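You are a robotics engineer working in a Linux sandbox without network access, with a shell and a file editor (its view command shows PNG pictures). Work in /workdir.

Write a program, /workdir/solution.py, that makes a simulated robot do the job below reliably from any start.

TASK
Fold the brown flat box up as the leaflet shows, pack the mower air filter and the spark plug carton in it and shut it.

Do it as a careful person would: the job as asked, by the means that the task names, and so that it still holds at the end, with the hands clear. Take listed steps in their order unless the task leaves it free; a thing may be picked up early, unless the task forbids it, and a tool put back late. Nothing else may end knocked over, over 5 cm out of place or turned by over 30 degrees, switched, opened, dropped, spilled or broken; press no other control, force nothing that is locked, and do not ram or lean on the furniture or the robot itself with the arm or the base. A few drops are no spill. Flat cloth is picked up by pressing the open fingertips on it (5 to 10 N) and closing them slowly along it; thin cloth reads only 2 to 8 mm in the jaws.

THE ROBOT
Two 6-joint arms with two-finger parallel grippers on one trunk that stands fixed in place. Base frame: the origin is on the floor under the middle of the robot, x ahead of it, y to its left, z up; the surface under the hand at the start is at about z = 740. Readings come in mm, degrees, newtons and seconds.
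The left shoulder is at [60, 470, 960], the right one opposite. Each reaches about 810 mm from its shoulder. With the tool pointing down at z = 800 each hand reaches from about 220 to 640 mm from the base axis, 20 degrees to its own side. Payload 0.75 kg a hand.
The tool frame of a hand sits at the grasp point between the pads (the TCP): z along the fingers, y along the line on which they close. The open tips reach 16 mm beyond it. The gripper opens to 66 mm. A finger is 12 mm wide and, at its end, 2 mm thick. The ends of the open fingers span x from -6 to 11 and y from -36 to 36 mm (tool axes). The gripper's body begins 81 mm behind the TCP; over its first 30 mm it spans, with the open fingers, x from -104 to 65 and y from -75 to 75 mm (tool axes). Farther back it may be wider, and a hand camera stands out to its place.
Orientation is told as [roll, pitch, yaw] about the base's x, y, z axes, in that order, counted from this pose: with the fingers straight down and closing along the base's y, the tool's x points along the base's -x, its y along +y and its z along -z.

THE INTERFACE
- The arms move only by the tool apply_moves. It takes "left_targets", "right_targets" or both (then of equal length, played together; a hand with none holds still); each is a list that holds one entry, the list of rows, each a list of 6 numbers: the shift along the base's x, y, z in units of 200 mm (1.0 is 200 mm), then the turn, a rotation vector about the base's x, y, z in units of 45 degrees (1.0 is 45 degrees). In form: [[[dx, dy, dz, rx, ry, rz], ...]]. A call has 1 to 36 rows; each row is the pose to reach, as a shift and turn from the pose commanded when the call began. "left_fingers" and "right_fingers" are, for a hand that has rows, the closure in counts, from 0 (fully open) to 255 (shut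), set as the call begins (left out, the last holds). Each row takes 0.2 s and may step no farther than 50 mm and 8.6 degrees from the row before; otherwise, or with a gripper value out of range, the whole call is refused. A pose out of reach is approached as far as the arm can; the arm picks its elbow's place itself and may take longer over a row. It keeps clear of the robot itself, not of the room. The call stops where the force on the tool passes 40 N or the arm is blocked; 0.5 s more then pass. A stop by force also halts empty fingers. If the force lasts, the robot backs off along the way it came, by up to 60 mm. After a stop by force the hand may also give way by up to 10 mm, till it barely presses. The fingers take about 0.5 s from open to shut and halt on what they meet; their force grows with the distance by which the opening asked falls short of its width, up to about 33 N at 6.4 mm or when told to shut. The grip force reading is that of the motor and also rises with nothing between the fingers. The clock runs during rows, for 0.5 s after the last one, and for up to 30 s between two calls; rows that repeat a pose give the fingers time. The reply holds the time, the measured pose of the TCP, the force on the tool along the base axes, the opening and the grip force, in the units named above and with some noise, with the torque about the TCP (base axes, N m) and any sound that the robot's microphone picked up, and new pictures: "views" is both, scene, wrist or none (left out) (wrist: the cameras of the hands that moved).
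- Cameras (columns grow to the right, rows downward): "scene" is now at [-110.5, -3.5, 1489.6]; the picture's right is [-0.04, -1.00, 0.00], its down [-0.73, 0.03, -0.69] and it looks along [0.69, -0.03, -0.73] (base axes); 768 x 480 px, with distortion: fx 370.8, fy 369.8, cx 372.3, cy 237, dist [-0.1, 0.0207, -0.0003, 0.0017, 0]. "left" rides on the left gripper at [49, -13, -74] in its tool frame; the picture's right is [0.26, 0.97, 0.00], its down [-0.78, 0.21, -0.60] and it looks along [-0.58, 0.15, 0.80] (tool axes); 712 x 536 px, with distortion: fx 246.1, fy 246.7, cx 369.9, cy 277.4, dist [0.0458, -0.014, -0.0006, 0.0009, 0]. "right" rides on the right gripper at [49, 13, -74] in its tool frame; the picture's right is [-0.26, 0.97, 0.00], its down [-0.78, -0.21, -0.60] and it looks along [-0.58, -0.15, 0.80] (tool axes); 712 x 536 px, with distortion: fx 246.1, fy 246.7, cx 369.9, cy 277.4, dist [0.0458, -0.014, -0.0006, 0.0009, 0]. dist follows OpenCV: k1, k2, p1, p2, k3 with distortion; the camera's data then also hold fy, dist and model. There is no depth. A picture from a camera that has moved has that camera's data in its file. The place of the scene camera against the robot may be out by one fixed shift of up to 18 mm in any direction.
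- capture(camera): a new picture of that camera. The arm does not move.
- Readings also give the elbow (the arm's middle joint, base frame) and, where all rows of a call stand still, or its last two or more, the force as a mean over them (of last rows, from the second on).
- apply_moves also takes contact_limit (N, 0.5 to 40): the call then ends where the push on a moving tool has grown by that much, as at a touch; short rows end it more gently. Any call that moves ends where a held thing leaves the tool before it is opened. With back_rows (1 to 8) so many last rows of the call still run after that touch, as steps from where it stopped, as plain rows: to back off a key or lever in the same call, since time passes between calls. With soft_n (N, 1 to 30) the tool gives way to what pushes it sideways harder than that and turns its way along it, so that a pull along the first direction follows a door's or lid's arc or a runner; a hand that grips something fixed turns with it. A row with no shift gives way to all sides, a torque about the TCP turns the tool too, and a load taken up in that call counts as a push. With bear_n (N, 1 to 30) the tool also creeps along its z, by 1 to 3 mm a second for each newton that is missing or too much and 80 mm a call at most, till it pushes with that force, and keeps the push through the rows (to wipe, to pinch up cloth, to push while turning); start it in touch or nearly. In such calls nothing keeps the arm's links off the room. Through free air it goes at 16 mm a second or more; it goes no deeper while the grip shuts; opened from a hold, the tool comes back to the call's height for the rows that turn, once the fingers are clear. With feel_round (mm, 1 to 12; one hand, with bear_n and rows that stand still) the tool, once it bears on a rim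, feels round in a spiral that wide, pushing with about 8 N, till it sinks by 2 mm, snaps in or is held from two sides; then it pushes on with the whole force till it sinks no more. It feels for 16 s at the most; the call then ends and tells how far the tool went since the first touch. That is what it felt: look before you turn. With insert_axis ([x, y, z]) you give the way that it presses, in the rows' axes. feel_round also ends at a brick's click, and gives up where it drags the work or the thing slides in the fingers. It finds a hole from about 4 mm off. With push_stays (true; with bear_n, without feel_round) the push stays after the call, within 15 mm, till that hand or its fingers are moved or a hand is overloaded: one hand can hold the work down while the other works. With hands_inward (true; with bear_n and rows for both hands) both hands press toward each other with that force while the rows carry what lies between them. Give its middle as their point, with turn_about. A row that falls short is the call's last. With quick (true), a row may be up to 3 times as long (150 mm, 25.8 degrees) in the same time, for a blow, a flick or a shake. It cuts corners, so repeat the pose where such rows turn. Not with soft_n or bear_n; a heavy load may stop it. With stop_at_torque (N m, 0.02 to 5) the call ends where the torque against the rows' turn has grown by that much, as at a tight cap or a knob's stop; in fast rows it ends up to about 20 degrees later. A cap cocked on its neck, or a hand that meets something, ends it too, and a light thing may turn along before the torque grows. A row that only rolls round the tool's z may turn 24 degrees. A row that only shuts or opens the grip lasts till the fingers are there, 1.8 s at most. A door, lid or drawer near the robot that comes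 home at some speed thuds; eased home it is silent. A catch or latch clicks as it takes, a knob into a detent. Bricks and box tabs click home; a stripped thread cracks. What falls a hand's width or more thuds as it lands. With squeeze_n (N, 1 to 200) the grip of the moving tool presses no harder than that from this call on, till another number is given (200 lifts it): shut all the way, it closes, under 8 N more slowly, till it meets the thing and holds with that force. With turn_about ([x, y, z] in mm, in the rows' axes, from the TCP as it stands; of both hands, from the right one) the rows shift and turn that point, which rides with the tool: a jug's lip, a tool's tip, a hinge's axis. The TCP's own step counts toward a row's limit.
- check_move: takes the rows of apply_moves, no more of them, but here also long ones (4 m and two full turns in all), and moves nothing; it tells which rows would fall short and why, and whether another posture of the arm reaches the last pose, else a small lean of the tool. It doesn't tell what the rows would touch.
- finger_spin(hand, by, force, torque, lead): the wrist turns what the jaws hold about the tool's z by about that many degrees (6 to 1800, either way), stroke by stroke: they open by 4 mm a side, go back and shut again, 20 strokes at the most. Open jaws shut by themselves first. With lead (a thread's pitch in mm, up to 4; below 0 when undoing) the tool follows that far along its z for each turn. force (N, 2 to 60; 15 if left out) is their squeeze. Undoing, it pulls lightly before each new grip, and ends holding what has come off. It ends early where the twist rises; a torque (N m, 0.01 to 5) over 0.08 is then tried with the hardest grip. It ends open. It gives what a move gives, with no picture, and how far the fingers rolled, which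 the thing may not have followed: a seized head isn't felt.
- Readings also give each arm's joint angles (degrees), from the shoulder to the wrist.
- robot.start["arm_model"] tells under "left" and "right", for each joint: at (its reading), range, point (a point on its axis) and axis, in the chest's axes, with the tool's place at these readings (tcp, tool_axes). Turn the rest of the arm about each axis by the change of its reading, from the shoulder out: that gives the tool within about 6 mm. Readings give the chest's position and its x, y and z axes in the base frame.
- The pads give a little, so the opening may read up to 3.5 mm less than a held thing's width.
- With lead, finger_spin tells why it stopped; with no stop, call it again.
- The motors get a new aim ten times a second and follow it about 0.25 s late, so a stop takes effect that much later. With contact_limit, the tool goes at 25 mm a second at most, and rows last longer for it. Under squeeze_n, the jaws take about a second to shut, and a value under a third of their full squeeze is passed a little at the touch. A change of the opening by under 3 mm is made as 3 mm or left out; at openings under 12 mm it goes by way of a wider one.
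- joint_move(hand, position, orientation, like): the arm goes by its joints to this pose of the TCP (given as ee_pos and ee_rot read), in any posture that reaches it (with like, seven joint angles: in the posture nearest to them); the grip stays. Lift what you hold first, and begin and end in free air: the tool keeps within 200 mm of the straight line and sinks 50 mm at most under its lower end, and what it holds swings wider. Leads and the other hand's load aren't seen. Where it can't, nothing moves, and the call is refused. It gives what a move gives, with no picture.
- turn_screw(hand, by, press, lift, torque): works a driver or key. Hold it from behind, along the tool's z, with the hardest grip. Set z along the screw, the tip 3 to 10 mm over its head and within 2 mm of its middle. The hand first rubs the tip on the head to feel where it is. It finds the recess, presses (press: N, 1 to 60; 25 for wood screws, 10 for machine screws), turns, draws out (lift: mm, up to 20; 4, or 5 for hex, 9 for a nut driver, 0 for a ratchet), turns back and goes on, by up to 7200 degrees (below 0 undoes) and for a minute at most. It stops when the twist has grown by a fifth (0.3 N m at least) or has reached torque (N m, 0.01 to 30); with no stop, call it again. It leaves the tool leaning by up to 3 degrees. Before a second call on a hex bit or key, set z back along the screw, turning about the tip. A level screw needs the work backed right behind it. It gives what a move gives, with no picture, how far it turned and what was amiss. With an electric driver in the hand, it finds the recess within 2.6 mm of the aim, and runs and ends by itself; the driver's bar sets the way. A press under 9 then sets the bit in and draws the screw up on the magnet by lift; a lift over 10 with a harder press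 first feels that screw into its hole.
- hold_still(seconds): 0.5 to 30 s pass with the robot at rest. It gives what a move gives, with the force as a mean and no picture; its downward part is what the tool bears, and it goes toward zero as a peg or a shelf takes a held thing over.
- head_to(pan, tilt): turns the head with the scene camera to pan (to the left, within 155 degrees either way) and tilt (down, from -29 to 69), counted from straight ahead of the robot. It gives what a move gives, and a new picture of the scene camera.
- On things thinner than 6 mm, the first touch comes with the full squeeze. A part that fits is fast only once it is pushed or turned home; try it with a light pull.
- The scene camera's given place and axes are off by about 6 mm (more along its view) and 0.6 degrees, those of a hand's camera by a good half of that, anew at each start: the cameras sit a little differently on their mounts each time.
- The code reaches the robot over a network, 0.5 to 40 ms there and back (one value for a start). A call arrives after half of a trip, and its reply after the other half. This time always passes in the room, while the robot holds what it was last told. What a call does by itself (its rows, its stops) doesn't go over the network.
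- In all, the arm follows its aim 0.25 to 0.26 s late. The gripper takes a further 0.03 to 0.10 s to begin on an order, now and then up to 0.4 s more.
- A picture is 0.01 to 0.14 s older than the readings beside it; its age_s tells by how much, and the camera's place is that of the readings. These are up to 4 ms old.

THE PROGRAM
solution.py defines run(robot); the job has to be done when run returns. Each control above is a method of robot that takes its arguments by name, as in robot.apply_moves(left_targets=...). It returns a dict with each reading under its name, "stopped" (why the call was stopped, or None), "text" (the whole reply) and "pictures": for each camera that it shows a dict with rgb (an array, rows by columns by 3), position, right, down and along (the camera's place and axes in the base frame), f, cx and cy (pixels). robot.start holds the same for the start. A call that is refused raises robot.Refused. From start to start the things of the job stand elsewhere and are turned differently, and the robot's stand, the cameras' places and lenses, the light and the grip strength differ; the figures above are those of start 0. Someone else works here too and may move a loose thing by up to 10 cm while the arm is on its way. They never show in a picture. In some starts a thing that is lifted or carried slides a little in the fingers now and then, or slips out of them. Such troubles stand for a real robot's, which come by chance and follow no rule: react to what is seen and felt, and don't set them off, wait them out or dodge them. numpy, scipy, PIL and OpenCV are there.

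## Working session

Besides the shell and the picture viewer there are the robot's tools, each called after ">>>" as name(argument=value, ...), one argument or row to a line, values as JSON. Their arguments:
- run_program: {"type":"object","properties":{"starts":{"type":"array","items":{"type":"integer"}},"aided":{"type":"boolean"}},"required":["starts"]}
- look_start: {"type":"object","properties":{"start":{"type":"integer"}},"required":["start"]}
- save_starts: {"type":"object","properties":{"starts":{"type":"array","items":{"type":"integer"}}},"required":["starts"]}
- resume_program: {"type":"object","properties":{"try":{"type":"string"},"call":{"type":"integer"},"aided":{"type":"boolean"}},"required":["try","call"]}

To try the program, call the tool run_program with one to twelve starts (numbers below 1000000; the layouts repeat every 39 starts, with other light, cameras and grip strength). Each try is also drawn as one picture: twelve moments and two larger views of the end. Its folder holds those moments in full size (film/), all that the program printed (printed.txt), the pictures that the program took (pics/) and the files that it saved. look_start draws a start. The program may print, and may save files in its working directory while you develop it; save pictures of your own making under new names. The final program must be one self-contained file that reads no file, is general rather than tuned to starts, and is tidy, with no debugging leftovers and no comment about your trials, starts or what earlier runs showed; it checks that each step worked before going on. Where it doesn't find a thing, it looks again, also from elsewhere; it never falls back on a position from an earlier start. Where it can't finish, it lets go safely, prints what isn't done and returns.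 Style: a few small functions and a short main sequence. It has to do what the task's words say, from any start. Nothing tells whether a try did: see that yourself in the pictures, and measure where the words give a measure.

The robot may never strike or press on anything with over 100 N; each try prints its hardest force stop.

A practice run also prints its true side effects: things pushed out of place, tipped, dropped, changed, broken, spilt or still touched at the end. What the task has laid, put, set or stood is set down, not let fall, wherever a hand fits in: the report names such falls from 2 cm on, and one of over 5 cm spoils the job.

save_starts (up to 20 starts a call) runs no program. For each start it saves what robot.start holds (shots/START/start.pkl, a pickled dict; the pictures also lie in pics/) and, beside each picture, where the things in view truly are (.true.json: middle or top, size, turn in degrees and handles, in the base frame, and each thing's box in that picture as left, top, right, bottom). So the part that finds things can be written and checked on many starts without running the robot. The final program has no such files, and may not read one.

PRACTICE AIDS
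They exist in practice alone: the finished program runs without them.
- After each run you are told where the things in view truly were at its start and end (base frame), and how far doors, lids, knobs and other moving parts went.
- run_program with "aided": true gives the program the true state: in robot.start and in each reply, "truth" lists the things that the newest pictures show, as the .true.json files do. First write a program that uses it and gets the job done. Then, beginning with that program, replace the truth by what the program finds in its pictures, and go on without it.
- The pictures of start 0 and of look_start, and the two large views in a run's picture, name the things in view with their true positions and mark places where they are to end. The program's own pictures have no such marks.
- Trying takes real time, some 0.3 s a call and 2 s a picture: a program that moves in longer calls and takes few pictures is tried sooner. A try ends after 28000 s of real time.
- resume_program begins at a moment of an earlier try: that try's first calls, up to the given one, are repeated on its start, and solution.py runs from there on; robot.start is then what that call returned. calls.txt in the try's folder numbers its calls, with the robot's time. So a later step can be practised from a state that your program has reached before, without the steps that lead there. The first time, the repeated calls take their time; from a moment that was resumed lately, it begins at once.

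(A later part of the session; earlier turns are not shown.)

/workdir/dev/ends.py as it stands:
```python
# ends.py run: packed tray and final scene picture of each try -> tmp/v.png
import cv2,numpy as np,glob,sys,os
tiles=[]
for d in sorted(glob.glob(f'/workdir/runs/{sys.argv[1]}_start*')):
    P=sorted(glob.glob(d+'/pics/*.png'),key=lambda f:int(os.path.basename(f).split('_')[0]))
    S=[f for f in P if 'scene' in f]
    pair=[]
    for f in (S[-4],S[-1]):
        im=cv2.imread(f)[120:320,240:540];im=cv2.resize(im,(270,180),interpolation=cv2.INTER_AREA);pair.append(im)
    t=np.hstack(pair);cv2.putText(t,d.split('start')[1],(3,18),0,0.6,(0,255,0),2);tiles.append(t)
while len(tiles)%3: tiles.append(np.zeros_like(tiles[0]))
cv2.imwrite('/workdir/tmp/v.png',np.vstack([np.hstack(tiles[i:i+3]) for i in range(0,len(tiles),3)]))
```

>>> run_program(
  starts=[195,197,200,203,206,209,212,216,220,224,229,233],
)

```text
start 195: the program ran to its end; ended at 1681 s after 852 calls; force stops 1, the hardest at 40 N; side effects: none; picture: runs/075_start195/film.png
truly, at the start (base frame, mm): brown flat box middle [329.0, 146.0, 741.0], turned 19.0 degrees; mower air filter middle [343.0, -204.0, 750.0], turned 54.0 degrees; brown flat box inside top [329.0, 147.0, 743.0], turned 19.0 degrees; spark plug carton middle [496.0, -172.0, 751.0], turned -91.0 degrees; brown flat box back wall middle [295.0, 246.0, 741.0], turned to -0.0 degrees (shut 90.0, open 0.0); brown flat box left side middle [219.0, 108.0, 741.0], turned to 0.0 degrees (shut 90.0, open 0.0); brown flat box front wall middle [364.0, 45.0, 741.0], turned to -0.0 degrees (shut 90.0, open 0.0); brown flat box right side middle [439.0, 183.0, 741.0], turned to 0.0 degrees (shut 90.0, open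 0.0); brown flat box wall top middle [373.0, 19.0, 741.0], turned to -0.0 degrees (shut 90.0, open 0.0); brown flat box left back ear middle [185.0, 208.0, 741.0], turned to 0.0 degrees (shut 90.0, open 0.0); brown flat box right back ear middle [405.0, 283.0, 741.0], turned to 0.0 degrees (shut 90.0, open 0.0); brown flat box left front ear middle [254.0, 7.0, 741.0], turned to -0.0 degrees (shut 90.0, open 0.0); brown flat box right front ear middle [474.0, 82.0, 741.0], turned to -0.0 degrees (shut 90.0, open 0.0); brown flat box inner wall middle [381.0, -7.0, 741.0], turned to -0.0 degrees (shut 90.0, open 0.0); brown flat box lid middle [262.0, 342.0, 741.0], turned to -0.0 degrees (shut 90.0, open 0.0); brown flat box left lid wing middle [161.0, 311.0, 741.0], turned to 0.0 degrees (shut 90.0, open 0.0)
truly, at the end (base frame, mm): brown flat box middle [368.0, 35.0, 741.0], turned 0.0 degrees; mower air filter middle [388.0, 39.0, 753.0], turned -90.0 degrees; brown flat box inside top [368.0, 37.0, 743.0], turned 0.0 degrees; spark plug carton middle [327.0, 42.0, 754.0], turned -90.0 degrees; brown flat box back wall middle [369.0, 118.0, 766.0], turned to 87.6 degrees (shut 90.0, open 0.0); brown flat box right back ear middle [432.0, 113.0, 766.0], turned to 89.5 degrees (shut 90.0, open 0.0); brown flat box lid middle [368.0, 42.0, 788.0], turned to 94.6 degrees (shut 90.0, open 0.0); brown flat box wall top middle [367.0, -43.0, 790.0], turned to 90.9 degrees (shut 90.0, open 0.0); brown flat box front wall middle [367.0, -47.0, 766.0], turned to 89.4 degrees (shut 90.0, open 0.0); brown flat box left lid wing middle [282.0, 40.0, 769.0], turned to 94.4 degrees (shut 90.0, open 0.0); brown flat box inner wall middle [367.0, -40.0, 766.0], turned to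 88.3 degrees (shut 90.0, open 0.0); brown flat box left side middle [276.0, 36.0, 766.0], turned to 89.6 degrees (shut 90.0, open 0.0); brown flat box right front ear middle [430.0, -44.0, 766.0], turned to 89.6 degrees (shut 90.0, open 0.0)
truly, parts that move: brown flat box back wall turns from 90 (shut) to 0 (open) degrees: -0 at the start, -1.4 to 90.5 on the way, 87.6 at the end; brown flat box left side turns from 90 (shut) to 0 (open) degrees: 0 at the start, 0 to 143.5 on the way, 89.6 at the end; brown flat box front wall turns from 90 (shut) to 0 (open) degrees: -0 at the start, -2.2 to 92.9 on the way, 89.4 at the end; brown flat box right side turns from 90 (shut) to 0 (open) degrees: 0 at the start, 0 to 139.6 on the way, 90.2 at the end; brown flat box wall top turns from 90 (shut) to 0 (open) degrees: -0 at the start, -0.1 to 97.5 on the way, 90.9 at the end; brown flat box left back ear turns from 90 (shut) to 0 (open) degrees: 0 at the start, -20.3 to 155.9 on the way, 90.1 at the end; brown flat box right back ear turns from 90 (shut) to 0 (open) degrees: 0 at the start, -10.6 to 151.1 on the way, 89.5 at the end; brown flat box left front ear turns from 90 (shut) to 0 (open) degrees: -0 at the start, -20.3 to 146.4 on the way, 89.6 at the end
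The box is folded, packed and shut.

start 197: the program ran to its end; ended at 1581 s after 796 calls; force stops 0; side effects: none; picture: runs/075_start197/film.png
truly, at the start (base frame, mm): brown flat box middle [392.0, 81.0, 741.0], turned 23.0 degrees; mower air filter middle [446.0, -226.0, 750.0], turned 77.0 degrees; brown flat box inside top [392.0, 82.0, 743.0], turned 23.0 degrees; spark plug carton middle [325.0, -198.0, 751.0], turned -41.0 degrees; brown flat box left side middle [285.0, 35.0, 741.0], turned to 0.0 degrees (shut 90.0, open 0.0); brown flat box back wall middle [350.0, 179.0, 741.0], turned to -0.0 degrees (shut 90.0, open 0.0); brown flat box left back ear middle [244.0, 132.0, 741.0], turned to 0.0 degrees (shut 90.0, open 0.0); brown flat box front wall middle [434.0, -17.0, 741.0], turned to -0.0 degrees (shut 90.0, open 0.0); brown flat box left front ear middle [328.0, -64.0, 741.0], turned to -0.0 degrees (shut 90.0, open 0.0); brown flat box right side middle [499.0, 127.0, 741.0], turned to 0.0 degrees (shut 90.0, open 0.0); brown flat box wall top middle [445.0, -42.0, 741.0], turned to -0.0 degrees (shut 90.0, open 0.0); brown flat box right back ear middle [457.0, 224.0, 741.0], turned to 0.0 degrees (shut 90.0, open 0.0); brown flat box lid middle [311.0, 271.0, 741.0], turned to -0.0 degrees (shut 90.0, open 0.0); brown flat box inner wall middle [456.0, -68.0, 741.0], turned to -0.0 degrees (shut 90.0, open 0.0); brown flat box left lid wing middle [212.0, 233.0, 741.0], turned to 0.0 degrees (shut 90.0, open 0.0); brown flat box right front ear middle [541.0, 28.0, 741.0], turned to -0.0 degrees (shut 90.0, open 0.0)
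truly, at the end (base frame, mm): brown flat box middle [369.0, 32.0, 741.0], turned -1.0 degrees; mower air filter middle [390.0, 36.0, 753.0], turned 88.0 degrees; brown flat box inside top [369.0, 34.0, 743.0], turned -1.0 degrees; brown flat box back wall middle [370.0, 115.0, 766.0], turned to 87.6 degrees (shut 90.0, open 0.0); brown flat box right back ear middle [434.0, 109.0, 766.0], turned to 89.4 degrees (shut 90.0, open 0.0); brown flat box wall top middle [367.0, -46.0, 790.0], turned to 91.0 degrees (shut 90.0, open 0.0); brown flat box lid middle [369.0, 39.0, 787.0], turned to 94.8 degrees (shut 90.0, open 0.0); brown flat box front wall middle [367.0, -50.0, 766.0], turned to 89.4 degrees (shut 90.0, open 0.0); brown flat box inner wall middle [367.0, -42.0, 766.0], turned to 88.2 degrees (shut 90.0, open 0.0); brown flat box right front ear middle [429.0, -48.0, 766.0], turned to 89.6 degrees (shut 90.0, open 0.0); brown flat box left lid wing middle [283.0, 39.0, 768.0], turned to 95.2 degrees (shut 90.0, open 0.0); brown flat box left side middle [277.0, 34.0, 766.0], turned to 89.7 degrees (shut 90.0, open 0.0)
truly, parts that move: brown flat box left side turns from 90 (shut) to 0 (open) degrees: 0 at the start, 0 to 144.4 on the way, 89.7 at the end; brown flat box back wall turns from 90 (shut) to 0 (open) degrees: -0 at the start, -1.5 to 90.5 on the way, 87.6 at the end; brown flat box left back ear turns from 90 (shut) to 0 (open) degrees: 0 at the start, -22.7 to 153.7 on the way, 90.1 at the end; brown flat box front wall turns from 90 (shut) to 0 (open) degrees: -0 at the start, -1.1 to 92.2 on the way, 89.4 at the end; brown flat box left front ear turns from 90 (shut) to 0 (open) degrees: -0 at the start, -22.8 to 145.8 on the way, 89.6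 at the end; brown flat box right side turns from 90 (shut) to 0 (open) degrees: 0 at the start, 0 to 139 on the way, 89.8 at the end; brown flat box wall top turns from 90 (shut) to 0 (open) degrees: -0 at the start, -0.1 to 99 on the way, 91 at the end; brown flat box right back ear turns from 90 (shut) to 0 (open) degrees: 0 at the start, -9.1 to 150.9 on the way, 89.4 at the end
The box is folded, packed and shut.

start 200: the program ran to its end; ended at 1249 s after 597 calls; force stops 1, the hardest at 40 N; side effects: none; picture: runs/075_start200/film.png
truly, at the start (base frame, mm): brown flat box middle [342.0, 196.0, 741.0], turned 29.0 degrees; mower air filter middle [410.0, -107.0, 750.0], turned -73.0 degrees; brown flat box inside top [342.0, 197.0, 743.0], turned 29.0 degrees; spark plug carton middle [297.0, -127.0, 751.0], turned -179.0 degrees; brown flat box right side middle [444.0, 252.0, 741.0], turned to 0.0 degrees (shut 90.0, open 0.0); brown flat box right back ear middle [393.0, 344.0, 741.0], turned to 0.0 degrees (shut 90.0, open 0.0); brown flat box right front ear middle [496.0, 158.0, 741.0], turned to -0.0 degrees (shut 90.0, open 0.0); brown flat box back wall middle [291.0, 289.0, 741.0], turned to -0.0 degrees (shut 90.0, open 0.0); brown flat box left front ear middle [293.0, 45.0, 741.0], turned to -0.0 degrees (shut 90.0, open 0.0); brown flat box right lid wing middle [333.0, 431.0, 741.0], turned to 0.0 degrees (shut 90.0, open 0.0); leaflet middle [640.0, 102.0, 873.0], turned -94.0 degrees; brown flat box inner wall middle [421.0, 54.0, 741.0], turned to 0.0 degrees (shut 90.0, open 0.0); brown flat box front wall middle [394.0, 103.0, 741.0], turned to -0.0 degrees (shut 90.0, open 0.0); brown flat box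 wall top middle [407.0, 78.0, 741.0], turned to -0.0 degrees (shut 90.0, open 0.0); brown flat box lid middle [242.0, 377.0, 741.0], turned to 0.0 degrees (shut 90.0, open 0.0); brown flat box left side middle [241.0, 139.0, 741.0], turned to 0.0 degrees (shut 90.0, open 0.0)
truly, at the end (base frame, mm): brown flat box middle [309.0, 92.0, 741.0], turned -1.0 degrees; mower air filter middle [471.0, -343.0, 750.0], turned -91.0 degrees; brown flat box inside top [309.0, 94.0, 743.0], turned -1.0 degrees; spark plug carton middle [278.0, -338.0, 751.0], turned 90.0 degrees; brown flat box lid flap middle [312.0, 396.0, 742.0], turned to 0.0 degrees (shut 90.0, open 0.0); brown flat box lid middle [311.0, 299.0, 741.0], turned to -0.0 degrees (shut 90.0, open 0.0); brown flat box right lid wing middle [417.0, 301.0, 742.0], turned to 0.1 degrees (shut 90.0, open 0.0); brown flat box left lid wing middle [205.0, 303.0, 742.0], turned to 0.0 degrees (shut 90.0, open 0.0); brown flat box back wall middle [310.0, 198.0, 741.0], turned to 0.0 degrees (shut 90.0, open 0.0); brown flat box right back ear middle [385.0, 169.0, 775.0], turned to 91.2 degrees (shut 90.0, open 0.0); brown flat box left back ear middle [233.0, 170.0, 775.0], turned to 90.8 degrees (shut 90.0, open 0.0); brown flat box right side middle [410.0, 91.0, 764.0], turned to 67.1 degrees (shut 90.0, open 0.0); brown flat box inner wall middle [307.0, -35.0, 807.0], turned to -0.8 degrees (shut 90.0, open 0.0); brown flat box wall top middle [308.0, -19.0, 785.0], turned to -1.2 degrees (shut 90.0, open 0.0)
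truly, parts that move: brown flat box right side turns from 90 (shut) to 0 (open) degrees: 0 at the start, 0 to 135.6 on the way, 67.1 at the end; brown flat box right back ear turns from 90 (shut) to 0 (open) degrees: 0 at the start, -2.4 to 152.4 on the way, 91.2 at the end; brown flat box right front ear turns from 90 (shut) to 0 (open) degrees: -0 at the start, -2.4 to 159.1 on the way, 93.7 at the end; brown flat box back wall turns from 90 (shut) to 0 (open) degrees: -0 at the start, -0.8 to 0.1 on the way, 0 at the end; brown flat box left front ear turns from 90 (shut) to 0 (open) degrees: -0 at the start, -15.9 to 159.2 on the way, 93.6 at the end; brown flat box right lid wing turns from 90 (shut) to 0 (open) degrees: 0 at the start, 0 to 0.1 on the way, 0.1 at the end; brown flat box inner wall turns from 90 (shut) to 0 (open) degrees: 0 at the start, -1.9 to 6.7 on the way, -0.8 at the end; brown flat box front wall turns from 90 (shut) to 0 (open) degrees: -0 at the start, -1.8 to 122 on the way, 55.9 at the end
Stopped: the box is not found again. Not done: roll front, crease lid, raise lid, pack, shut lid

start 203: the program ran to its end; ended at 1676 s after 863 calls; force stops 0; side effects: none; picture: runs/075_start203/film.png
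truly, at the start (base frame, mm): brown flat box middle [399.0, 126.0, 741.0], turned -10.0 degrees; mower air filter middle [492.0, -190.0, 750.0], turned 15.0 degrees; brown flat box inside top [400.0, 128.0, 743.0], turned -10.0 degrees; spark plug carton middle [328.0, -219.0, 751.0], turned -158.0 degrees; brown flat box left side middle [285.0, 145.0, 741.0], turned to 0.0 degrees (shut 90.0, open 0.0); brown flat box front wall middle [382.0, 21.0, 741.0], turned to -0.0 degrees (shut 90.0, open 0.0); brown flat box left front ear middle [267.0, 39.0, 741.0], turned to -0.0 degrees (shut 90.0, open 0.0); brown flat box wall top middle [377.0, -6.0, 741.0], turned to -0.0 degrees (shut 90.0, open 0.0); brown flat box inner wall middle [373.0, -33.0, 741.0], turned to 0.0 degrees (shut 90.0, open 0.0); brown flat box left back ear middle [303.0, 249.0, 741.0], turned to 0.0 degrees (shut 90.0, open 0.0); brown flat box back wall middle [417.0, 231.0, 741.0], turned to -0.0 degrees (shut 90.0, open 0.0); brown flat box right side middle [514.0, 107.0, 741.0], turned to 0.0 degrees (shut 90.0, open 0.0); brown flat box right front ear middle [496.0, 1.0, 741.0], turned to -0.0 degrees (shut 90.0, open 0.0); brown flat box right back ear middle [531.0, 211.0, 741.0], turned to 0.0 degrees (shut 90.0, open 0.0); brown flat box lid middle [434.0, 330.0, 741.0], turned to 0.0 degrees (shut 90.0, open 0.0); brown flat box left lid wing middle [330.0, 351.0, 741.0], turned to 0.0 degrees (shut 90.0, open 0.0)
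truly, at the end (base frame, mm): brown flat box middle [368.0, 40.0, 741.0], turned 0.0 degrees; mower air filter middle [389.0, 44.0, 753.0], turned 90.0 degrees; brown flat box inside top [368.0, 41.0, 743.0], turned 0.0 degrees; brown flat box back wall middle [368.0, 122.0, 766.0], turned to 87.8 degrees (shut 90.0, open 0.0); brown flat box right back ear middle [432.0, 118.0, 766.0], turned to 89.5 degrees (shut 90.0, open 0.0); brown flat box wall top middle [368.0, -39.0, 791.0], turned to 90.3 degrees (shut 90.0, open 0.0); brown flat box lid middle [368.0, 46.0, 787.0], turned to 94.6 degrees (shut 90.0, open 0.0); brown flat box front wall middle [368.0, -42.0, 766.0], turned to 89.4 degrees (shut 90.0, open 0.0); brown flat box left lid wing middle [282.0, 44.0, 768.0], turned to 93.3 degrees (shut 90.0, open 0.0); brown flat box inner wall middle [368.0, -35.0, 766.0], turned to 88.9 degrees (shut 90.0, open 0.0); brown flat box left side middle [276.0, 40.0, 766.0], turned to 89.6 degrees (shut 90.0, open 0.0); brown flat box right front ear middle [430.0, -39.0, 766.0], turned to 89.6 degrees (shut 90.0, open 0.0)
truly, parts that move: brown flat box left side turns from 90 (shut) to 0 (open) degrees: 0 at the start, 0 to 142 on the way, 89.6 at the end; brown flat box front wall turns from 90 (shut) to 0 (open) degrees: -0 at the start, -2 to 92.8 on the way, 89.4 at the end; brown flat box left front ear turns from 90 (shut) to 0 (open) degrees: -0 at the start, -16.3 to 146.3 on the way, 89.6 at the end; brown flat box wall top turns from 90 (shut) to 0 (open) degrees: -0 at the start, -0.1 to 98.5 on the way, 90.3 at the end; brown flat box inner wall turns from 90 (shut) to 0 (open) degrees: 0 at the start, -0.1 to 108.8 on the way, 88.9 at the end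; brown flat box left back ear turns from 90 (shut) to 0 (open) degrees: 0 at the start, -16.3 to 153.3 on the way, 90 at the end; brown flat box back wall turns from 90 (shut) to 0 (open) degrees: -0 at the start, -1.1 to 90.5 on the way, 87.8 at the end; brown flat box right side turns from 90 (shut) to 0 (open) degrees: 0 at the start, 0 to 138.9 on the way, 89.7 at the end
The box is folded, packed and shut.

start 206: the program ran to its end; ended at 1591 s after 786 calls; force stops 0; side effects: none; picture: runs/075_start206/film.png
truly, at the start (base frame, mm): brown flat box middle [352.0, 88.0, 741.0], turned -5.0 degrees; mower air filter middle [343.0, -278.0, 750.0], turned 153.0 degrees; brown flat box inside top [352.0, 90.0, 743.0], turned -5.0 degrees; spark plug carton middle [342.0, -179.0, 751.0], turned 36.0 degrees; brown flat box back wall middle [362.0, 194.0, 741.0], turned to -0.0 degrees (shut 90.0, open 0.0); brown flat box left side middle [236.0, 99.0, 741.0], turned to 0.0 degrees (shut 90.0, open 0.0); brown flat box front wall middle [342.0, -17.0, 741.0], turned to -0.0 degrees (shut 90.0, open 0.0); brown flat box left back ear middle [246.0, 205.0, 741.0], turned to 0.0 degrees (shut 90.0, open 0.0); brown flat box right side middle [468.0, 77.0, 741.0], turned to 0.0 degrees (shut 90.0, open 0.0); brown flat box wall top middle [339.0, -45.0, 741.0], turned to -0.0 degrees (shut 90.0, open 0.0); brown flat box left front ear middle [226.0, -8.0, 741.0], turned to -0.0 degrees (shut 90.0, open 0.0); brown flat box right back ear middle [477.0, 183.0, 741.0], turned to 0.0 degrees (shut 90.0, open 0.0); brown flat box inner wall middle [337.0, -72.0, 741.0], turned to 0.0 degrees (shut 90.0, open 0.0); brown flat box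 right front ear middle [457.0, -29.0, 741.0], turned to -0.0 degrees (shut 90.0, open 0.0); brown flat box lid middle [371.0, 295.0, 741.0], turned to 0.0 degrees (shut 90.0, open 0.0); leaflet middle [610.0, 28.0, 873.0], turned -88.0 degrees
truly, at the end (base frame, mm): brown flat box middle [371.0, 39.0, 741.0], turned -2.0 degrees; mower air filter middle [393.0, 43.0, 753.0], turned 87.0 degrees; brown flat box inside top [371.0, 41.0, 743.0], turned -2.0 degrees; brown flat box back wall middle [374.0, 122.0, 766.0], turned to 87.7 degrees (shut 90.0, open 0.0); brown flat box right back ear middle [438.0, 115.0, 766.0], turned to 89.4 degrees (shut 90.0, open 0.0); brown flat box wall top middle [368.0, -39.0, 790.0], turned to 91.7 degrees (shut 90.0, open 0.0); brown flat box lid middle [371.0, 46.0, 787.0], turned to 94.8 degrees (shut 90.0, open 0.0); brown flat box front wall middle [368.0, -42.0, 766.0], turned to 89.4 degrees (shut 90.0, open 0.0); brown flat box left lid wing middle [286.0, 47.0, 768.0], turned to 94.3 degrees (shut 90.0, open 0.0); brown flat box inner wall middle [368.0, -35.0, 766.0], turned to 87.4 degrees (shut 90.0, open 0.0); brown flat box right front ear middle [431.0, -41.0, 766.0], turned to 89.6 degrees (shut 90.0, open 0.0); brown flat box left side middle [280.0, 43.0, 766.0], turned to 89.6 degrees (shut 90.0, open 0.0); brown flat box lid flap middle [369.0, -31.0, 764.0], turned to 84.9 degrees (shut 90.0, open 0.0)
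truly, parts that move: brown flat box back wall turns from 90 (shut) to 0 (open) degrees: -0 at the start, -2.1 to 90.5 on the way, 87.7 at the end; brown flat box left side turns from 90 (shut) to 0 (open) degrees: 0 at the start, 0 to 142.9 on the way, 89.6 at the end; brown flat box front wall turns from 90 (shut) to 0 (open) degrees: -0 at the start, -1.8 to 92.4 on the way, 89.4 at the end; brown flat box left back ear turns from 90 (shut) to 0 (open) degrees: 0 at the start, -18.5 to 154.5 on the way, 90.1 at the end; brown flat box right side turns from 90 (shut) to 0 (open) degrees: 0 at the start, 0 to 139.7 on the way, 89.6 at the end; brown flat box wall top turns from 90 (shut) to 0 (open) degrees: -0 at the start, -0.1 to 98.5 on the way, 91.7 at the end; brown flat box left front ear turns from 90 (shut) to 0 (open) degrees: -0 at the start, -18.6 to 146.6 on the way, 89.6 at the end; brown flat box right back ear turns from 90 (shut) to 0 (open) degrees: 0 at the start, -11 to 151.1 on the way, 89.4 at the end
The box is folded, packed and shut.

start 209: the program ran to its end; ended at 1814 s after 908 calls; force stops 3, the hardest at 42 N; side effects: none; picture: runs/075_start209/film.png
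truly, at the start (base frame, mm): brown flat box middle [354.0, 114.0, 741.0], turned -15.0 degrees; mower air filter middle [466.0, -150.0, 750.0], turned 58.0 degrees; brown flat box inside top [354.0, 115.0, 743.0], turned -15.0 degrees; spark plug carton middle [301.0, -147.0, 751.0], turned -177.0 degrees; brown flat box back wall middle [382.0, 216.0, 741.0], turned to -0.0 degrees (shut 90.0, open 0.0); brown flat box right side middle [466.0, 84.0, 741.0], turned to 0.0 degrees (shut 90.0, open 0.0); brown flat box right back ear middle [493.0, 186.0, 741.0], turned to 0.0 degrees (shut 90.0, open 0.0); brown flat box front wall middle [326.0, 11.0, 741.0], turned to -0.0 degrees (shut 90.0, open 0.0); brown flat box left side middle [242.0, 144.0, 741.0], turned to 0.0 degrees (shut 90.0, open 0.0); brown flat box left back ear middle [269.0, 246.0, 741.0], turned to 0.0 degrees (shut 90.0, open 0.0); brown flat box right front ear middle [438.0, -20.0, 741.0], turned to -0.0 degrees (shut 90.0, open 0.0); brown flat box wall top middle [319.0, -16.0, 741.0], turned to -0.0 degrees (shut 90.0, open 0.0); brown flat box lid middle [408.0, 314.0, 741.0], turned to 0.0 degrees (shut 90.0, open 0.0); brown flat box right lid wing middle [511.0, 290.0, 741.0], turned to 0.0 degrees (shut 90.0, open 0.0); brown flat box inner wall middle [312.0, -42.0, 741.0], turned to 0.0 degrees (shut 90.0, open 0.0); brown flat box left front ear middle [214.0, 40.0, 741.0], turned to -0.0 degrees (shut 90.0, open 0.0)
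truly, at the end (base frame, mm): brown flat box middle [363.0, 37.0, 741.0], turned -2.0 degrees; mower air filter middle [385.0, 43.0, 753.0], turned 88.0 degrees; brown flat box inside top [363.0, 39.0, 743.0], turned -2.0 degrees; brown flat box back wall middle [366.0, 119.0, 766.0], turned to 87.5 degrees (shut 90.0, open 0.0); brown flat box right back ear middle [429.0, 113.0, 766.0], turned to 89.5 degrees (shut 90.0, open 0.0); brown flat box lid middle [363.0, 44.0, 788.0], turned to 94.1 degrees (shut 90.0, open 0.0); brown flat box wall top middle [360.0, -42.0, 791.0], turned to 89.8 degrees (shut 90.0, open 0.0); brown flat box left lid wing middle [277.0, 44.0, 769.0], turned to 93.4 degrees (shut 90.0, open 0.0); brown flat box front wall middle [360.0, -45.0, 766.0], turned to 89.4 degrees (shut 90.0, open 0.0); brown flat box left side middle [271.0, 40.0, 766.0], turned to 89.6 degrees (shut 90.0, open 0.0); brown flat box inner wall middle [360.0, -38.0, 766.0], turned to 89.3 degrees (shut 90.0, open 0.0); brown flat box right front ear middle [422.0, -44.0, 766.0], turned to 89.6 degrees (shut 90.0, open 0.0); brown flat box lid flap middle [360.0, -33.0, 766.0], turned to 85.6 degrees (shut 90.0, open 0.0)
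truly, parts that move: brown flat box back wall turns from 90 (shut) to 0 (open) degrees: -0 at the start, -2.8 to 90.5 on the way, 87.5 at the end; brown flat box right side turns from 90 (shut) to 0 (open) degrees: 0 at the start, 0 to 139.6 on the way, 90.6 at the end; brown flat box right back ear turns from 90 (shut) to 0 (open) degrees: 0 at the start, -10.8 to 151 on the way, 89.5 at the end; brown flat box front wall turns from 90 (shut) to 0 (open) degrees: -0 at the start, -4.2 to 92.9 on the way, 89.4 at the end; brown flat box left side turns from 90 (shut) to 0 (open) degrees: 0 at the start, 0 to 137.3 on the way, 89.6 at the end; brown flat box left back ear turns from 90 (shut) to 0 (open) degrees: 0 at the start, -5.7 to 154.6 on the way, 90.1 at the end; brown flat box right front ear turns from 90 (shut) to 0 (open) degrees: -0 at the start, -10.9 to 147.1 on the way, 89.6 at the end; brown flat box wall top turns from 90 (shut) to 0 (open) degrees: -0 at the start, -0.1 to 98.6 on the way, 89.8 at the end
The box is folded, packed and shut.

start 212: the program ran to its end; ended at 1585 s after 782 calls; force stops 0; side effects: none; picture: runs/075_start212/film.png
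truly, at the start (base frame, mm): brown flat box middle [436.0, 63.0, 741.0], turned -1.0 degrees; mower air filter middle [310.0, -307.0, 750.0], turned 108.0 degrees; brown flat box inside top [436.0, 65.0, 743.0], turned -1.0 degrees; spark plug carton middle [468.0, -246.0, 751.0], turned 68.0 degrees; brown flat box left side middle [320.0, 64.0, 741.0], turned to 0.0 degrees (shut 90.0, open 0.0); brown flat box left front ear middle [319.0, -43.0, 741.0], turned to -0.0 degrees (shut 90.0, open 0.0); brown flat box left back ear middle [321.0, 170.0, 741.0], turned to 0.0 degrees (shut 90.0, open 0.0); brown flat box inner wall middle [435.0, -98.0, 741.0], turned to 0.0 degrees (shut 90.0, open 0.0); brown flat box wall top middle [435.0, -71.0, 741.0], turned to -0.0 degrees (shut 90.0, open 0.0); brown flat box front wall middle [435.0, -43.0, 741.0], turned to -0.0 degrees (shut 90.0, open 0.0); brown flat box back wall middle [437.0, 170.0, 741.0], turned to -0.0 degrees (shut 90.0, open 0.0); brown flat box left lid wing middle [332.0, 275.0, 741.0], turned to 0.0 degrees (shut 90.0, open 0.0); brown flat box right front ear middle [551.0, -45.0, 741.0], turned to -0.0 degrees (shut 90.0, open 0.0); brown flat box right side middle [552.0, 62.0, 741.0], turned to 0.0 degrees (shut 90.0, open 0.0); brown flat box lid middle [438.0, 271.0, 741.0], turned to 0.0 degrees (shut 90.0, open 0.0); brown flat box right back ear middle [553.0, 168.0, 741.0], turned to 0.0 degrees (shut 90.0, open 0.0)
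truly, at the end (base frame, mm): brown flat box middle [365.0, 34.0, 741.0], turned -1.0 degrees; brown flat box inside top [365.0, 36.0, 743.0], turned -1.0 degrees; spark plug carton middle [327.0, 45.0, 754.0], turned 89.0 degrees; brown flat box back wall middle [367.0, 117.0, 766.0], turned to 87.7 degrees (shut 90.0, open 0.0); brown flat box right back ear middle [431.0, 111.0, 766.0], turned to 89.4 degrees (shut 90.0, open 0.0); brown flat box wall top middle [364.0, -44.0, 791.0], turned to 90.4 degrees (shut 90.0, open 0.0); brown flat box lid middle [366.0, 41.0, 787.0], turned to 94.6 degrees (shut 90.0, open 0.0); brown flat box front wall middle [364.0, -48.0, 766.0], turned to 89.4 degrees (shut 90.0, open 0.0); brown flat box inner wall middle [364.0, -40.0, 766.0], turned to 88.7 degrees (shut 90.0, open 0.0); brown flat box left lid wing middle [279.0, 41.0, 768.0], turned to 91.8 degrees (shut 90.0, open 0.0); brown flat box right front ear middle [426.0, -46.0, 766.0], turned to 89.6 degrees (shut 90.0, open 0.0); brown flat box left side middle [274.0, 36.0, 766.0], turned to 89.6 degrees (shut 90.0, open 0.0)
truly, parts that move: brown flat box left side turns from 90 (shut) to 0 (open) degrees: 0 at the start, 0 to 142.3 on the way, 89.6 at the end; brown flat box left front ear turns from 90 (shut) to 0 (open) degrees: -0 at the start, -17.1 to 146.5 on the way, 89.6 at the end; brown flat box left back ear turns from 90 (shut) to 0 (open) degrees: 0 at the start, -17.1 to 153.9 on the way, 90.1 at the end; brown flat box inner wall turns from 90 (shut) to 0 (open) degrees: 0 at the start, 0 to 109 on the way, 88.7 at the end; brown flat box wall top turns from 90 (shut) to 0 (open) degrees: -0 at the start, -0.1 to 98.9 on the way, 90.4 at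 the end; brown flat box front wall turns from 90 (shut) to 0 (open) degrees: -0 at the start, -1.6 to 92.7 on the way, 89.4 at the end; brown flat box back wall turns from 90 (shut) to 0 (open) degrees: -0 at the start, -1.3 to 90.5 on the way, 87.7 at the end; brown flat box left lid wing turns from 90 (shut) to 0 (open) degrees: 0 at the start, 0 to 155.6 on the way, 91.8 at the end
The box is folded, packed and shut.

start 216: the program ran to its end; ended at 1638 s after 816 calls; force stops 1, the hardest at 40 N; side effects: none; picture: runs/075_start216/film.png
truly, at the start (base frame, mm): brown flat box middle [462.0, 165.0, 741.0], turned -8.0 degrees; mower air filter middle [355.0, -94.0, 750.0], turned 161.0 degrees; brown flat box inside top [462.0, 167.0, 743.0], turned -8.0 degrees; spark plug carton middle [502.0, -179.0, 751.0], turned 151.0 degrees; brown flat box left back ear middle [361.0, 285.0, 741.0], turned to 0.0 degrees (shut 90.0, open 0.0); brown flat box left side middle [347.0, 180.0, 741.0], turned to 0.0 degrees (shut 90.0, open 0.0); brown flat box back wall middle [476.0, 270.0, 741.0], turned to -0.0 degrees (shut 90.0, open 0.0); brown flat box left lid wing middle [385.0, 388.0, 741.0], turned to 0.0 degrees (shut 90.0, open 0.0); brown flat box lid middle [490.0, 370.0, 741.0], turned to 0.0 degrees (shut 90.0, open 0.0); brown flat box left front ear middle [333.0, 74.0, 741.0], turned to -0.0 degrees (shut 90.0, open 0.0); brown flat box front wall middle [448.0, 60.0, 741.0], turned to -0.0 degrees (shut 90.0, open 0.0); brown flat box right back ear middle [591.0, 254.0, 741.0], turned to 0.0 degrees (shut 90.0, open 0.0); brown flat box right side middle [577.0, 149.0, 741.0], turned to 0.0 degrees (shut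 90.0, open 0.0); brown flat box wall top middle [444.0, 32.0, 741.0], turned to -0.0 degrees (shut 90.0, open 0.0); brown flat box inner wall middle [440.0, 5.0, 741.0], turned to 0.0 degrees (shut 90.0, open 0.0); brown flat box right lid wing middle [595.0, 359.0, 741.0], turned to 0.0 degrees (shut 90.0, open 0.0)
truly, at the end (base frame, mm): brown flat box middle [367.0, 44.0, 741.0], turned 0.0 degrees; mower air filter middle [387.0, 53.0, 753.0], turned 90.0 degrees; brown flat box inside top [367.0, 45.0, 743.0], turned 0.0 degrees; spark plug carton middle [327.0, 50.0, 754.0], turned -90.0 degrees; brown flat box back wall middle [367.0, 126.0, 766.0], turned to 87.9 degrees (shut 90.0, open 0.0); brown flat box right back ear middle [431.0, 122.0, 766.0], turned to 89.4 degrees (shut 90.0, open 0.0); brown flat box lid middle [367.0, 51.0, 787.0], turned to 94.5 degrees (shut 90.0, open 0.0); brown flat box wall top middle [366.0, -35.0, 791.0], turned to 89.7 degrees (shut 90.0, open 0.0); brown flat box left lid wing middle [281.0, 48.0, 768.0], turned to 94.1 degrees (shut 90.0, open 0.0); brown flat box front wall middle [366.0, -38.0, 766.0], turned to 89.4 degrees (shut 90.0, open 0.0); brown flat box left side middle [275.0, 44.0, 766.0], turned to 89.6 degrees (shut 90.0, open 0.0); brown flat box inner wall middle [366.0, -31.0, 766.0], turned to 89.5 degrees (shut 90.0, open 0.0); brown flat box lid flap middle [366.0, -27.0, 764.0], turned to 85.3 degrees (shut 90.0, open 0.0); brown flat box right front ear middle [429.0, -35.0, 766.0], turned to 89.6 degrees (shut 90.0, open 0.0); brown flat box right side middle [458.0, 43.0, 766.0], turned to 89.6 degrees (shut 90.0, open 0.0)
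truly, parts that move: brown flat box left back ear turns from 90 (shut) to 0 (open) degrees: 0 at the start, -19 to 153.7 on the way, 90.1 at the end; brown flat box left side turns from 90 (shut) to 0 (open) degrees: 0 at the start, 0 to 143.1 on the way, 89.6 at the end; brown flat box back wall turns from 90 (shut) to 0 (open) degrees: -0 at the start, -1.4 to 90.5 on the way, 87.9 at the end; brown flat box left lid wing turns from 90 (shut) to 0 (open) degrees: 0 at the start, 0 to 158.6 on the way, 94.1 at the end; brown flat box lid turns from 90 (shut) to 0 (open) degrees: 0 at the start, -0.5 to 94.5 on the way, 94.5 at the end; brown flat box left front ear turns from 90 (shut) to 0 (open) degrees: -0 at the start, -19 to 146.5 on the way, 89.6 at the end; brown flat box front wall turns from 90 (shut) to 0 (open) degrees: -0 at the start, -1.9 to 92.4 on the way, 89.4 at the end; brown flat box right back ear turns from 90 (shut) to 0 (open) degrees: 0 at the start, -7.8 to 152.4 on the way, 89.4 at the end
The box is folded, packed and shut.

start 220: the program ran to its end; ended at 1559 s after 778 calls; force stops 0; side effects: none; picture: runs/075_start220/film.png
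truly, at the start (base frame, mm): brown flat box middle [381.0, 101.0, 741.0], turned 18.0 degrees; mower air filter middle [513.0, -180.0, 750.0], turned 126.0 degrees; brown flat box inside top [380.0, 103.0, 743.0], turned 18.0 degrees; spark plug carton middle [344.0, -223.0, 751.0], turned 106.0 degrees; brown flat box inner wall middle [432.0, -53.0, 741.0], turned to -0.0 degrees (shut 90.0, open 0.0); brown flat box left front ear middle [304.0, -38.0, 741.0], turned to -0.0 degrees (shut 90.0, open 0.0); brown flat box left side middle [271.0, 64.0, 741.0], turned to 0.0 degrees (shut 90.0, open 0.0); brown flat box wall top middle [423.0, -27.0, 741.0], turned to -0.0 degrees (shut 90.0, open 0.0); brown flat box left back ear middle [238.0, 165.0, 741.0], turned to 0.0 degrees (shut 90.0, open 0.0); brown flat box front wall middle [414.0, 0.0, 741.0], turned to -0.0 degrees (shut 90.0, open 0.0); brown flat box back wall middle [348.0, 202.0, 741.0], turned to -0.0 degrees (shut 90.0, open 0.0); brown flat box left lid wing middle [214.0, 267.0, 741.0], turned to 0.0 degrees (shut 90.0, open 0.0); brown flat box lid middle [316.0, 298.0, 741.0], turned to -0.0 degrees (shut 90.0, open 0.0); brown flat box right side middle [491.0, 137.0, 741.0], turned to 0.0 degrees (shut 90.0, open 0.0); brown flat box right back ear middle [458.0, 238.0, 741.0], turned to 0.0 degrees (shut 90.0, open 0.0); brown flat box right front ear middle [525.0, 35.0, 741.0], turned to -0.0 degrees (shut 90.0, open 0.0)
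truly, at the end (base frame, mm): brown flat box middle [375.0, 36.0, 741.0], turned -2.0 degrees; mower air filter middle [397.0, 40.0, 753.0], turned 89.0 degrees; brown flat box inside top [375.0, 38.0, 743.0], turned -2.0 degrees; spark plug carton middle [335.0, 41.0, 754.0], turned 89.0 degrees; brown flat box back wall middle [377.0, 118.0, 766.0], turned to 87.6 degrees (shut 90.0, open 0.0); brown flat box right back ear middle [441.0, 113.0, 766.0], turned to 89.4 degrees (shut 90.0, open 0.0); brown flat box wall top middle [373.0, -43.0, 790.0], turned to 92.8 degrees (shut 90.0, open 0.0); brown flat box lid middle [375.0, 43.0, 787.0], turned to 94.8 degrees (shut 90.0, open 0.0); brown flat box front wall middle [373.0, -46.0, 766.0], turned to 89.4 degrees (shut 90.0, open 0.0); brown flat box inner wall middle [373.0, -39.0, 766.0], turned to 86.4 degrees (shut 90.0, open 0.0); brown flat box left lid wing middle [289.0, 43.0, 768.0], turned to 94.4 degrees (shut 90.0, open 0.0); brown flat box right front ear middle [435.0, -44.0, 766.0], turned to 89.6 degrees (shut 90.0, open 0.0); brown flat box left side middle [283.0, 38.0, 766.0], turned to 89.6 degrees (shut 90.0, open 0.0)
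truly, parts that move: brown flat box inner wall turns from 90 (shut) to 0 (open) degrees: -0 at the start, -0 to 104.8 on the way, 86.4 at the end; brown flat box left front ear turns from 90 (shut) to 0 (open) degrees: -0 at the start, -18.4 to 146.8 on the way, 89.6 at the end; brown flat box left side turns from 90 (shut) to 0 (open) degrees: 0 at the start, 0 to 142.8 on the way, 89.6 at the end; brown flat box wall top turns from 90 (shut) to 0 (open) degrees: -0 at the start, -0.1 to 98.7 on the way, 92.8 at the end; brown flat box left back ear turns from 90 (shut) to 0 (open) degrees: 0 at the start, -18.4 to 153.5 on the way, 90.1 at the end; brown flat box front wall turns from 90 (shut) to 0 (open) degrees: -0 at the start, -1.2 to 92.3 on the way, 89.4 at the end; brown flat box back wall turns from 90 (shut) to 0 (open) degrees: -0 at the start, -1.1 to 90.5 on the way, 87.6 at the end; brown flat box left lid wing turns from 90 (shut) to 0 (open) degrees: 0 at the start, 0 to 159.5 on the way, 94.4 at the end
The box is folded, packed and shut.

start 224: the program ran to its end; ended at 1877 s after 946 calls; force stops 2, the hardest at 53 N; side effects: none; picture: runs/075_start224/film.png
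truly, at the start (base frame, mm): brown flat box middle [385.0, 104.0, 741.0], turned -33.0 degrees; mower air filter middle [467.0, -210.0, 750.0], turned 155.0 degrees; brown flat box inside top [386.0, 105.0, 743.0], turned -33.0 degrees; spark plug carton middle [309.0, -168.0, 751.0], turned -173.0 degrees; brown flat box left side middle [287.0, 167.0, 741.0], turned to 0.0 degrees (shut 90.0, open 0.0); brown flat box front wall middle [328.0, 14.0, 741.0], turned to -0.0 degrees (shut 90.0, open 0.0); brown flat box left front ear middle [229.0, 76.0, 741.0], turned to -0.0 degrees (shut 90.0, open 0.0); brown flat box back wall middle [442.0, 194.0, 741.0], turned to -0.0 degrees (shut 90.0, open 0.0); brown flat box left back ear middle [344.0, 256.0, 741.0], turned to 0.0 degrees (shut 90.0, open 0.0); brown flat box inner wall middle [298.0, -32.0, 741.0], turned to 0.0 degrees (shut 90.0, open 0.0); brown flat box wall top middle [313.0, -9.0, 741.0], turned to -0.0 degrees (shut 90.0, open 0.0); brown flat box right side middle [483.0, 41.0, 741.0], turned to 0.0 degrees (shut 90.0, open 0.0); brown flat box right front ear middle [425.0, -49.0, 741.0], turned to -0.0 degrees (shut 90.0, open 0.0); brown flat box right back ear middle [540.0, 131.0, 741.0], turned to 0.0 degrees (shut 90.0, open 0.0); brown flat box lid middle [497.0, 279.0, 741.0], turned to 0.0 degrees (shut 90.0, open 0.0); brown flat box left lid wing middle [409.0, 338.0, 741.0], turned to 0.0 degrees (shut 90.0, open 0.0)
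truly, at the end (base frame, mm): brown flat box middle [363.0, 35.0, 741.0], turned -2.0 degrees; mower air filter middle [383.0, 40.0, 753.0], turned 88.0 degrees; brown flat box inside top [363.0, 36.0, 743.0], turned -2.0 degrees; brown flat box back wall middle [365.0, 117.0, 766.0], turned to 87.7 degrees (shut 90.0, open 0.0); brown flat box right back ear middle [428.0, 111.0, 765.0], turned to 89.5 degrees (shut 90.0, open 0.0); brown flat box wall top middle [360.0, -44.0, 791.0], turned to 89.3 degrees (shut 90.0, open 0.0); brown flat box lid middle [363.0, 42.0, 787.0], turned to 94.5 degrees (shut 90.0, open 0.0); brown flat box front wall middle [360.0, -47.0, 766.0], turned to 89.4 degrees (shut 90.0, open 0.0); brown flat box inner wall middle [360.0, -40.0, 766.0], turned to 89.9 degrees (shut 90.0, open 0.0); brown flat box left lid wing middle [277.0, 42.0, 769.0], turned to 92.5 degrees (shut 90.0, open 0.0); brown flat box right front ear middle [421.0, -46.0, 765.0], turned to 89.6 degrees (shut 90.0, open 0.0); brown flat box left side middle [271.0, 38.0, 766.0], turned to 89.6 degrees (shut 90.0, open 0.0)
truly, parts that move: brown flat box left side turns from 90 (shut) to 0 (open) degrees: 0 at the start, 0 to 142 on the way, 89.6 at the end; brown flat box front wall turns from 90 (shut) to 0 (open) degrees: -0 at the start, -1.4 to 94.9 on the way, 89.4 at the end; brown flat box left front ear turns from 90 (shut) to 0 (open) degrees: -0 at the start, -16.2 to 145.5 on the way, 89.6 at the end; brown flat box back wall turns from 90 (shut) to 0 (open) degrees: -0 at the start, -1 to 90.5 on the way, 87.7 at the end; brown flat box left back ear turns from 90 (shut) to 0 (open) degrees: 0 at the start, -16.1 to 154.2 on the way, 90.1 at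 the end; brown flat box inner wall turns from 90 (shut) to 0 (open) degrees: 0 at the start, 0 to 105.6 on the way, 89.9 at the end; brown flat box wall top turns from 90 (shut) to 0 (open) degrees: -0 at the start, -0.1 to 97.4 on the way, 89.3 at the end; brown flat box right side turns from 90 (shut) to 0 (open) degrees: 0 at the start, 0 to 135.5 on the way, 91.5 at the end
The box is folded, packed and shut.

start 229: the program ran to its end; ended at 1559 s after 775 calls; force stops 0; side effects: none; picture: runs/075_start229/film.png
truly, at the start (base frame, mm): brown flat box middle [285.0, 38.0, 741.0], turned -14.0 degrees; mower air filter middle [409.0, -241.0, 750.0], turned -155.0 degrees; brown flat box inside top [286.0, 40.0, 743.0], turned -14.0 degrees; spark plug carton middle [307.0, -240.0, 751.0], turned 80.0 degrees; brown flat box back wall middle [311.0, 141.0, 741.0], turned to -0.0 degrees (shut 90.0, open 0.0); brown flat box left side middle [173.0, 67.0, 741.0], turned to 0.0 degrees (shut 90.0, open 0.0); brown flat box front wall middle [259.0, -65.0, 741.0], turned to -0.0 degrees (shut 90.0, open 0.0); brown flat box right side middle [398.0, 10.0, 741.0], turned to 0.0 degrees (shut 90.0, open 0.0); hank of rope middle [750.0, -350.0, 784.0], turned -98.0 degrees; brown flat box left back ear middle [199.0, 169.0, 741.0], turned to 0.0 degrees (shut 90.0, open 0.0); brown flat box right back ear middle [423.0, 113.0, 741.0], turned to 0.0 degrees (shut 90.0, open 0.0); brown flat box wall top middle [253.0, -92.0, 741.0], turned to -0.0 degrees (shut 90.0, open 0.0); brown flat box right front ear middle [372.0, -94.0, 741.0], turned to -0.0 degrees (shut 90.0, open 0.0); brown flat box inner wall middle [246.0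, -118.0, 741.0], turned to 0.0 degrees (shut 90.0, open 0.0); brown flat box lid middle [336.0, 239.0, 741.0], turned to 0.0 degrees (shut 90.0, open 0.0); brown flat box left lid wing middle [234.0, 268.0, 741.0], turned to 0.0 degrees (shut 90.0, open 0.0)
truly, at the end (base frame, mm): brown flat box middle [370.0, 41.0, 741.0], turned -2.0 degrees; mower air filter middle [389.0, 45.0, 753.0], turned 88.0 degrees; brown flat box inside top [370.0, 43.0, 743.0], turned -2.0 degrees; brown flat box back wall middle [373.0, 124.0, 766.0], turned to 87.6 degrees (shut 90.0, open 0.0); brown flat box right back ear middle [437.0, 117.0, 766.0], turned to 89.5 degrees (shut 90.0, open 0.0); brown flat box lid middle [370.0, 48.0, 787.0], turned to 94.7 degrees (shut 90.0, open 0.0); brown flat box wall top middle [367.0, -37.0, 790.0], turned to 91.2 degrees (shut 90.0, open 0.0); brown flat box left lid wing middle [284.0, 49.0, 768.0], turned to 93.8 degrees (shut 90.0, open 0.0); brown flat box front wall middle [367.0, -41.0, 766.0], turned to 89.4 degrees (shut 90.0, open 0.0); brown flat box left side middle [278.0, 45.0, 766.0], turned to 89.6 degrees (shut 90.0, open 0.0); brown flat box inner wall middle [367.0, -33.0, 766.0], turned to 88.0 degrees (shut 90.0, open 0.0); brown flat box right front ear middle [429.0, -39.0, 766.0], turned to 89.6 degrees (shut 90.0, open 0.0); brown flat box lid flap middle [367.0, -29.0, 764.0], turned to 84.8 degrees (shut 90.0, open 0.0)
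truly, parts that move: brown flat box back wall turns from 90 (shut) to 0 (open) degrees: -0 at the start, -1.3 to 90.5 on the way, 87.6 at the end; brown flat box left side turns from 90 (shut) to 0 (open) degrees: 0 at the start, 0 to 142.5 on the way, 89.6 at the end; brown flat box front wall turns from 90 (shut) to 0 (open) degrees: -0 at the start, -0.9 to 93 on the way, 89.4 at the end; brown flat box right side turns from 90 (shut) to 0 (open) degrees: 0 at the start, 0 to 138 on the way, 90.3 at the end; brown flat box left back ear turns from 90 (shut) to 0 (open) degrees: 0 at the start, -17.6 to 153.5 on the way, 90.1 at the end; brown flat box right back ear turns from 90 (shut) to 0 (open) degrees: 0 at the start, -7 to 150.6 on the way, 89.5 at the end; brown flat box wall top turns from 90 (shut) to 0 (open) degrees: -0 at the start, -0.1 to 98.9 on the way, 91.2 at the end; brown flat box right front ear turns from 90 (shut) to 0 (open) degrees: -0 at the start, -7 to 143.6 on the way, 89.6 at the end
The box is folded, packed and shut.

start 233: the program ran to its end; ended at 1617 s after 804 calls; force stops 0; side effects: none; picture: runs/075_start233/film.png
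truly, at the start (base frame, mm): brown flat box middle [349.0, 74.0, 741.0], turned 15.0 degrees; mower air filter middle [522.0, -163.0, 750.0], turned -54.0 degrees; brown flat box inside top [348.0, 76.0, 743.0], turned 15.0 degrees; spark plug carton middle [376.0, -250.0, 751.0], turned 92.0 degrees; brown flat box inner wall middle [390.0, -82.0, 741.0], turned to 0.0 degrees (shut 90.0, open 0.0); brown flat box back wall middle [321.0, 177.0, 741.0], turned to -0.0 degrees (shut 90.0, open 0.0); brown flat box wall top middle [383.0, -56.0, 741.0], turned to -0.0 degrees (shut 90.0, open 0.0); brown flat box front wall middle [376.0, -29.0, 741.0], turned to -0.0 degrees (shut 90.0, open 0.0); brown flat box left side middle [236.0, 44.0, 741.0], turned to 0.0 degrees (shut 90.0, open 0.0); brown flat box left back ear middle [209.0, 146.0, 741.0], turned to 0.0 degrees (shut 90.0, open 0.0); brown flat box right side middle [461.0, 104.0, 741.0], turned to 0.0 degrees (shut 90.0, open 0.0); brown flat box left front ear middle [264.0, -60.0, 741.0], turned to -0.0 degrees (shut 90.0, open 0.0); brown flat box right back ear middle [433.0, 206.0, 741.0], turned to 0.0 degrees (shut 90.0, open 0.0); brown flat box lid middle [295.0, 274.0, 741.0], turned to 0.0 degrees (shut 90.0, open 0.0); brown flat box left lid wing middle [192.0, 250.0, 741.0], turned to 0.0 degrees (shut 90.0, open 0.0); brown flat box right front ear middle [488.0, 0.0, 741.0], turned to -0.0 degrees (shut 90.0, open 0.0)
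truly, at the end (base frame, mm): brown flat box middle [377.0, 34.0, 741.0], turned -2.0 degrees; mower air filter middle [400.0, 41.0, 753.0], turned -93.0 degrees; brown flat box inside top [377.0, 35.0, 743.0], turned -2.0 degrees; spark plug carton middle [338.0, 42.0, 754.0], turned 88.0 degrees; brown flat box back wall middle [380.0, 116.0, 766.0], turned to 88.1 degrees (shut 90.0, open 0.0); brown flat box right back ear middle [444.0, 110.0, 766.0], turned to 89.5 degrees (shut 90.0, open 0.0); brown flat box wall top middle [374.0, -45.0, 791.0], turned to 87.3 degrees (shut 90.0, open 0.0); brown flat box lid middle [377.0, 40.0, 787.0], turned to 94.2 degrees (shut 90.0, open 0.0); brown flat box front wall middle [374.0, -48.0, 766.0], turned to 89.4 degrees (shut 90.0, open 0.0); brown flat box inner wall middle [374.0, -41.0, 767.0], turned to 91.9 degrees (shut 90.0, open 0.0); brown flat box left lid wing middle [291.0, 41.0, 768.0], turned to 92.9 degrees (shut 90.0, open 0.0); brown flat box right front ear middle [436.0, -47.0, 766.0], turned to 89.6 degrees (shut 90.0, open 0.0); brown flat box left side middle [285.0, 37.0, 766.0], turned to 89.6 degrees (shut 90.0, open 0.0); leaflet middle [676.0, 163.0, 873.0], turned -81.0 degrees
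truly, parts that move: brown flat box inner wall turns from 90 (shut) to 0 (open) degrees: 0 at the start, 0 to 108 on the way, 91.9 at the end; brown flat box back wall turns from 90 (shut) to 0 (open) degrees: -0 at the start, -1.5 to 90.5 on the way, 88.1 at the end; brown flat box wall top turns from 90 (shut) to 0 (open) degrees: -0 at the start, -0.1 to 96.3 on the way, 87.3 at the end; brown flat box front wall turns from 90 (shut) to 0 (open) degrees: -0 at the start, -1.7 to 92.3 on the way, 89.4 at the end; brown flat box left side turns from 90 (shut) to 0 (open) degrees: 0 at the start, 0 to 142.2 on the way, 89.6 at the end; brown flat box left back ear turns from 90 (shut) to 0 (open) degrees: 0 at the start, -16.8 to 153.8 on the way, 90.3 at the end; brown flat box right side turns from 90 (shut) to 0 (open) degrees: 0 at the start, 0 to 141.2 on the way, 89.6 at the end; brown flat box left front ear turns from 90 (shut) to 0 (open) degrees: -0 at the start, -16.9 to 146.1 on the way, 89.6 at the end
The box is folded, packed and shut.
```

```bash
cd /workdir; cp -r src src_075; cp solution.py tmp/solution_075.py; python3 dev/ends.py 075; ls runs/075_start200 runs/075_start200/pics | head -40; cat runs/075_start200/printed.txt
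```

```text
runs/075_start200:
calls.txt
film
film.png
pics
printed.txt
solution.py

runs/075_start200/pics:
000_left.json
000_left.png
000_right.json
000_right.png
000_scene.json
000_scene.png
004_scene.json
004_scene.png
005_left.json
005_left.png
007_left.json
007_left.png
010_left.json
010_left.png
013_left.json
013_left.png
015_left.json
015_left.png
018_left.json
018_left.png
020_scene.json
020_scene.png
021_right.json
021_right.png
024_right.json
024_right.png
026_right.json
026_right.png
029_right.json
029_right.png
031_right.json
Stopped: the box is not found again. Not done: roll front, crease lid, raise lid, pack, shut lid
```

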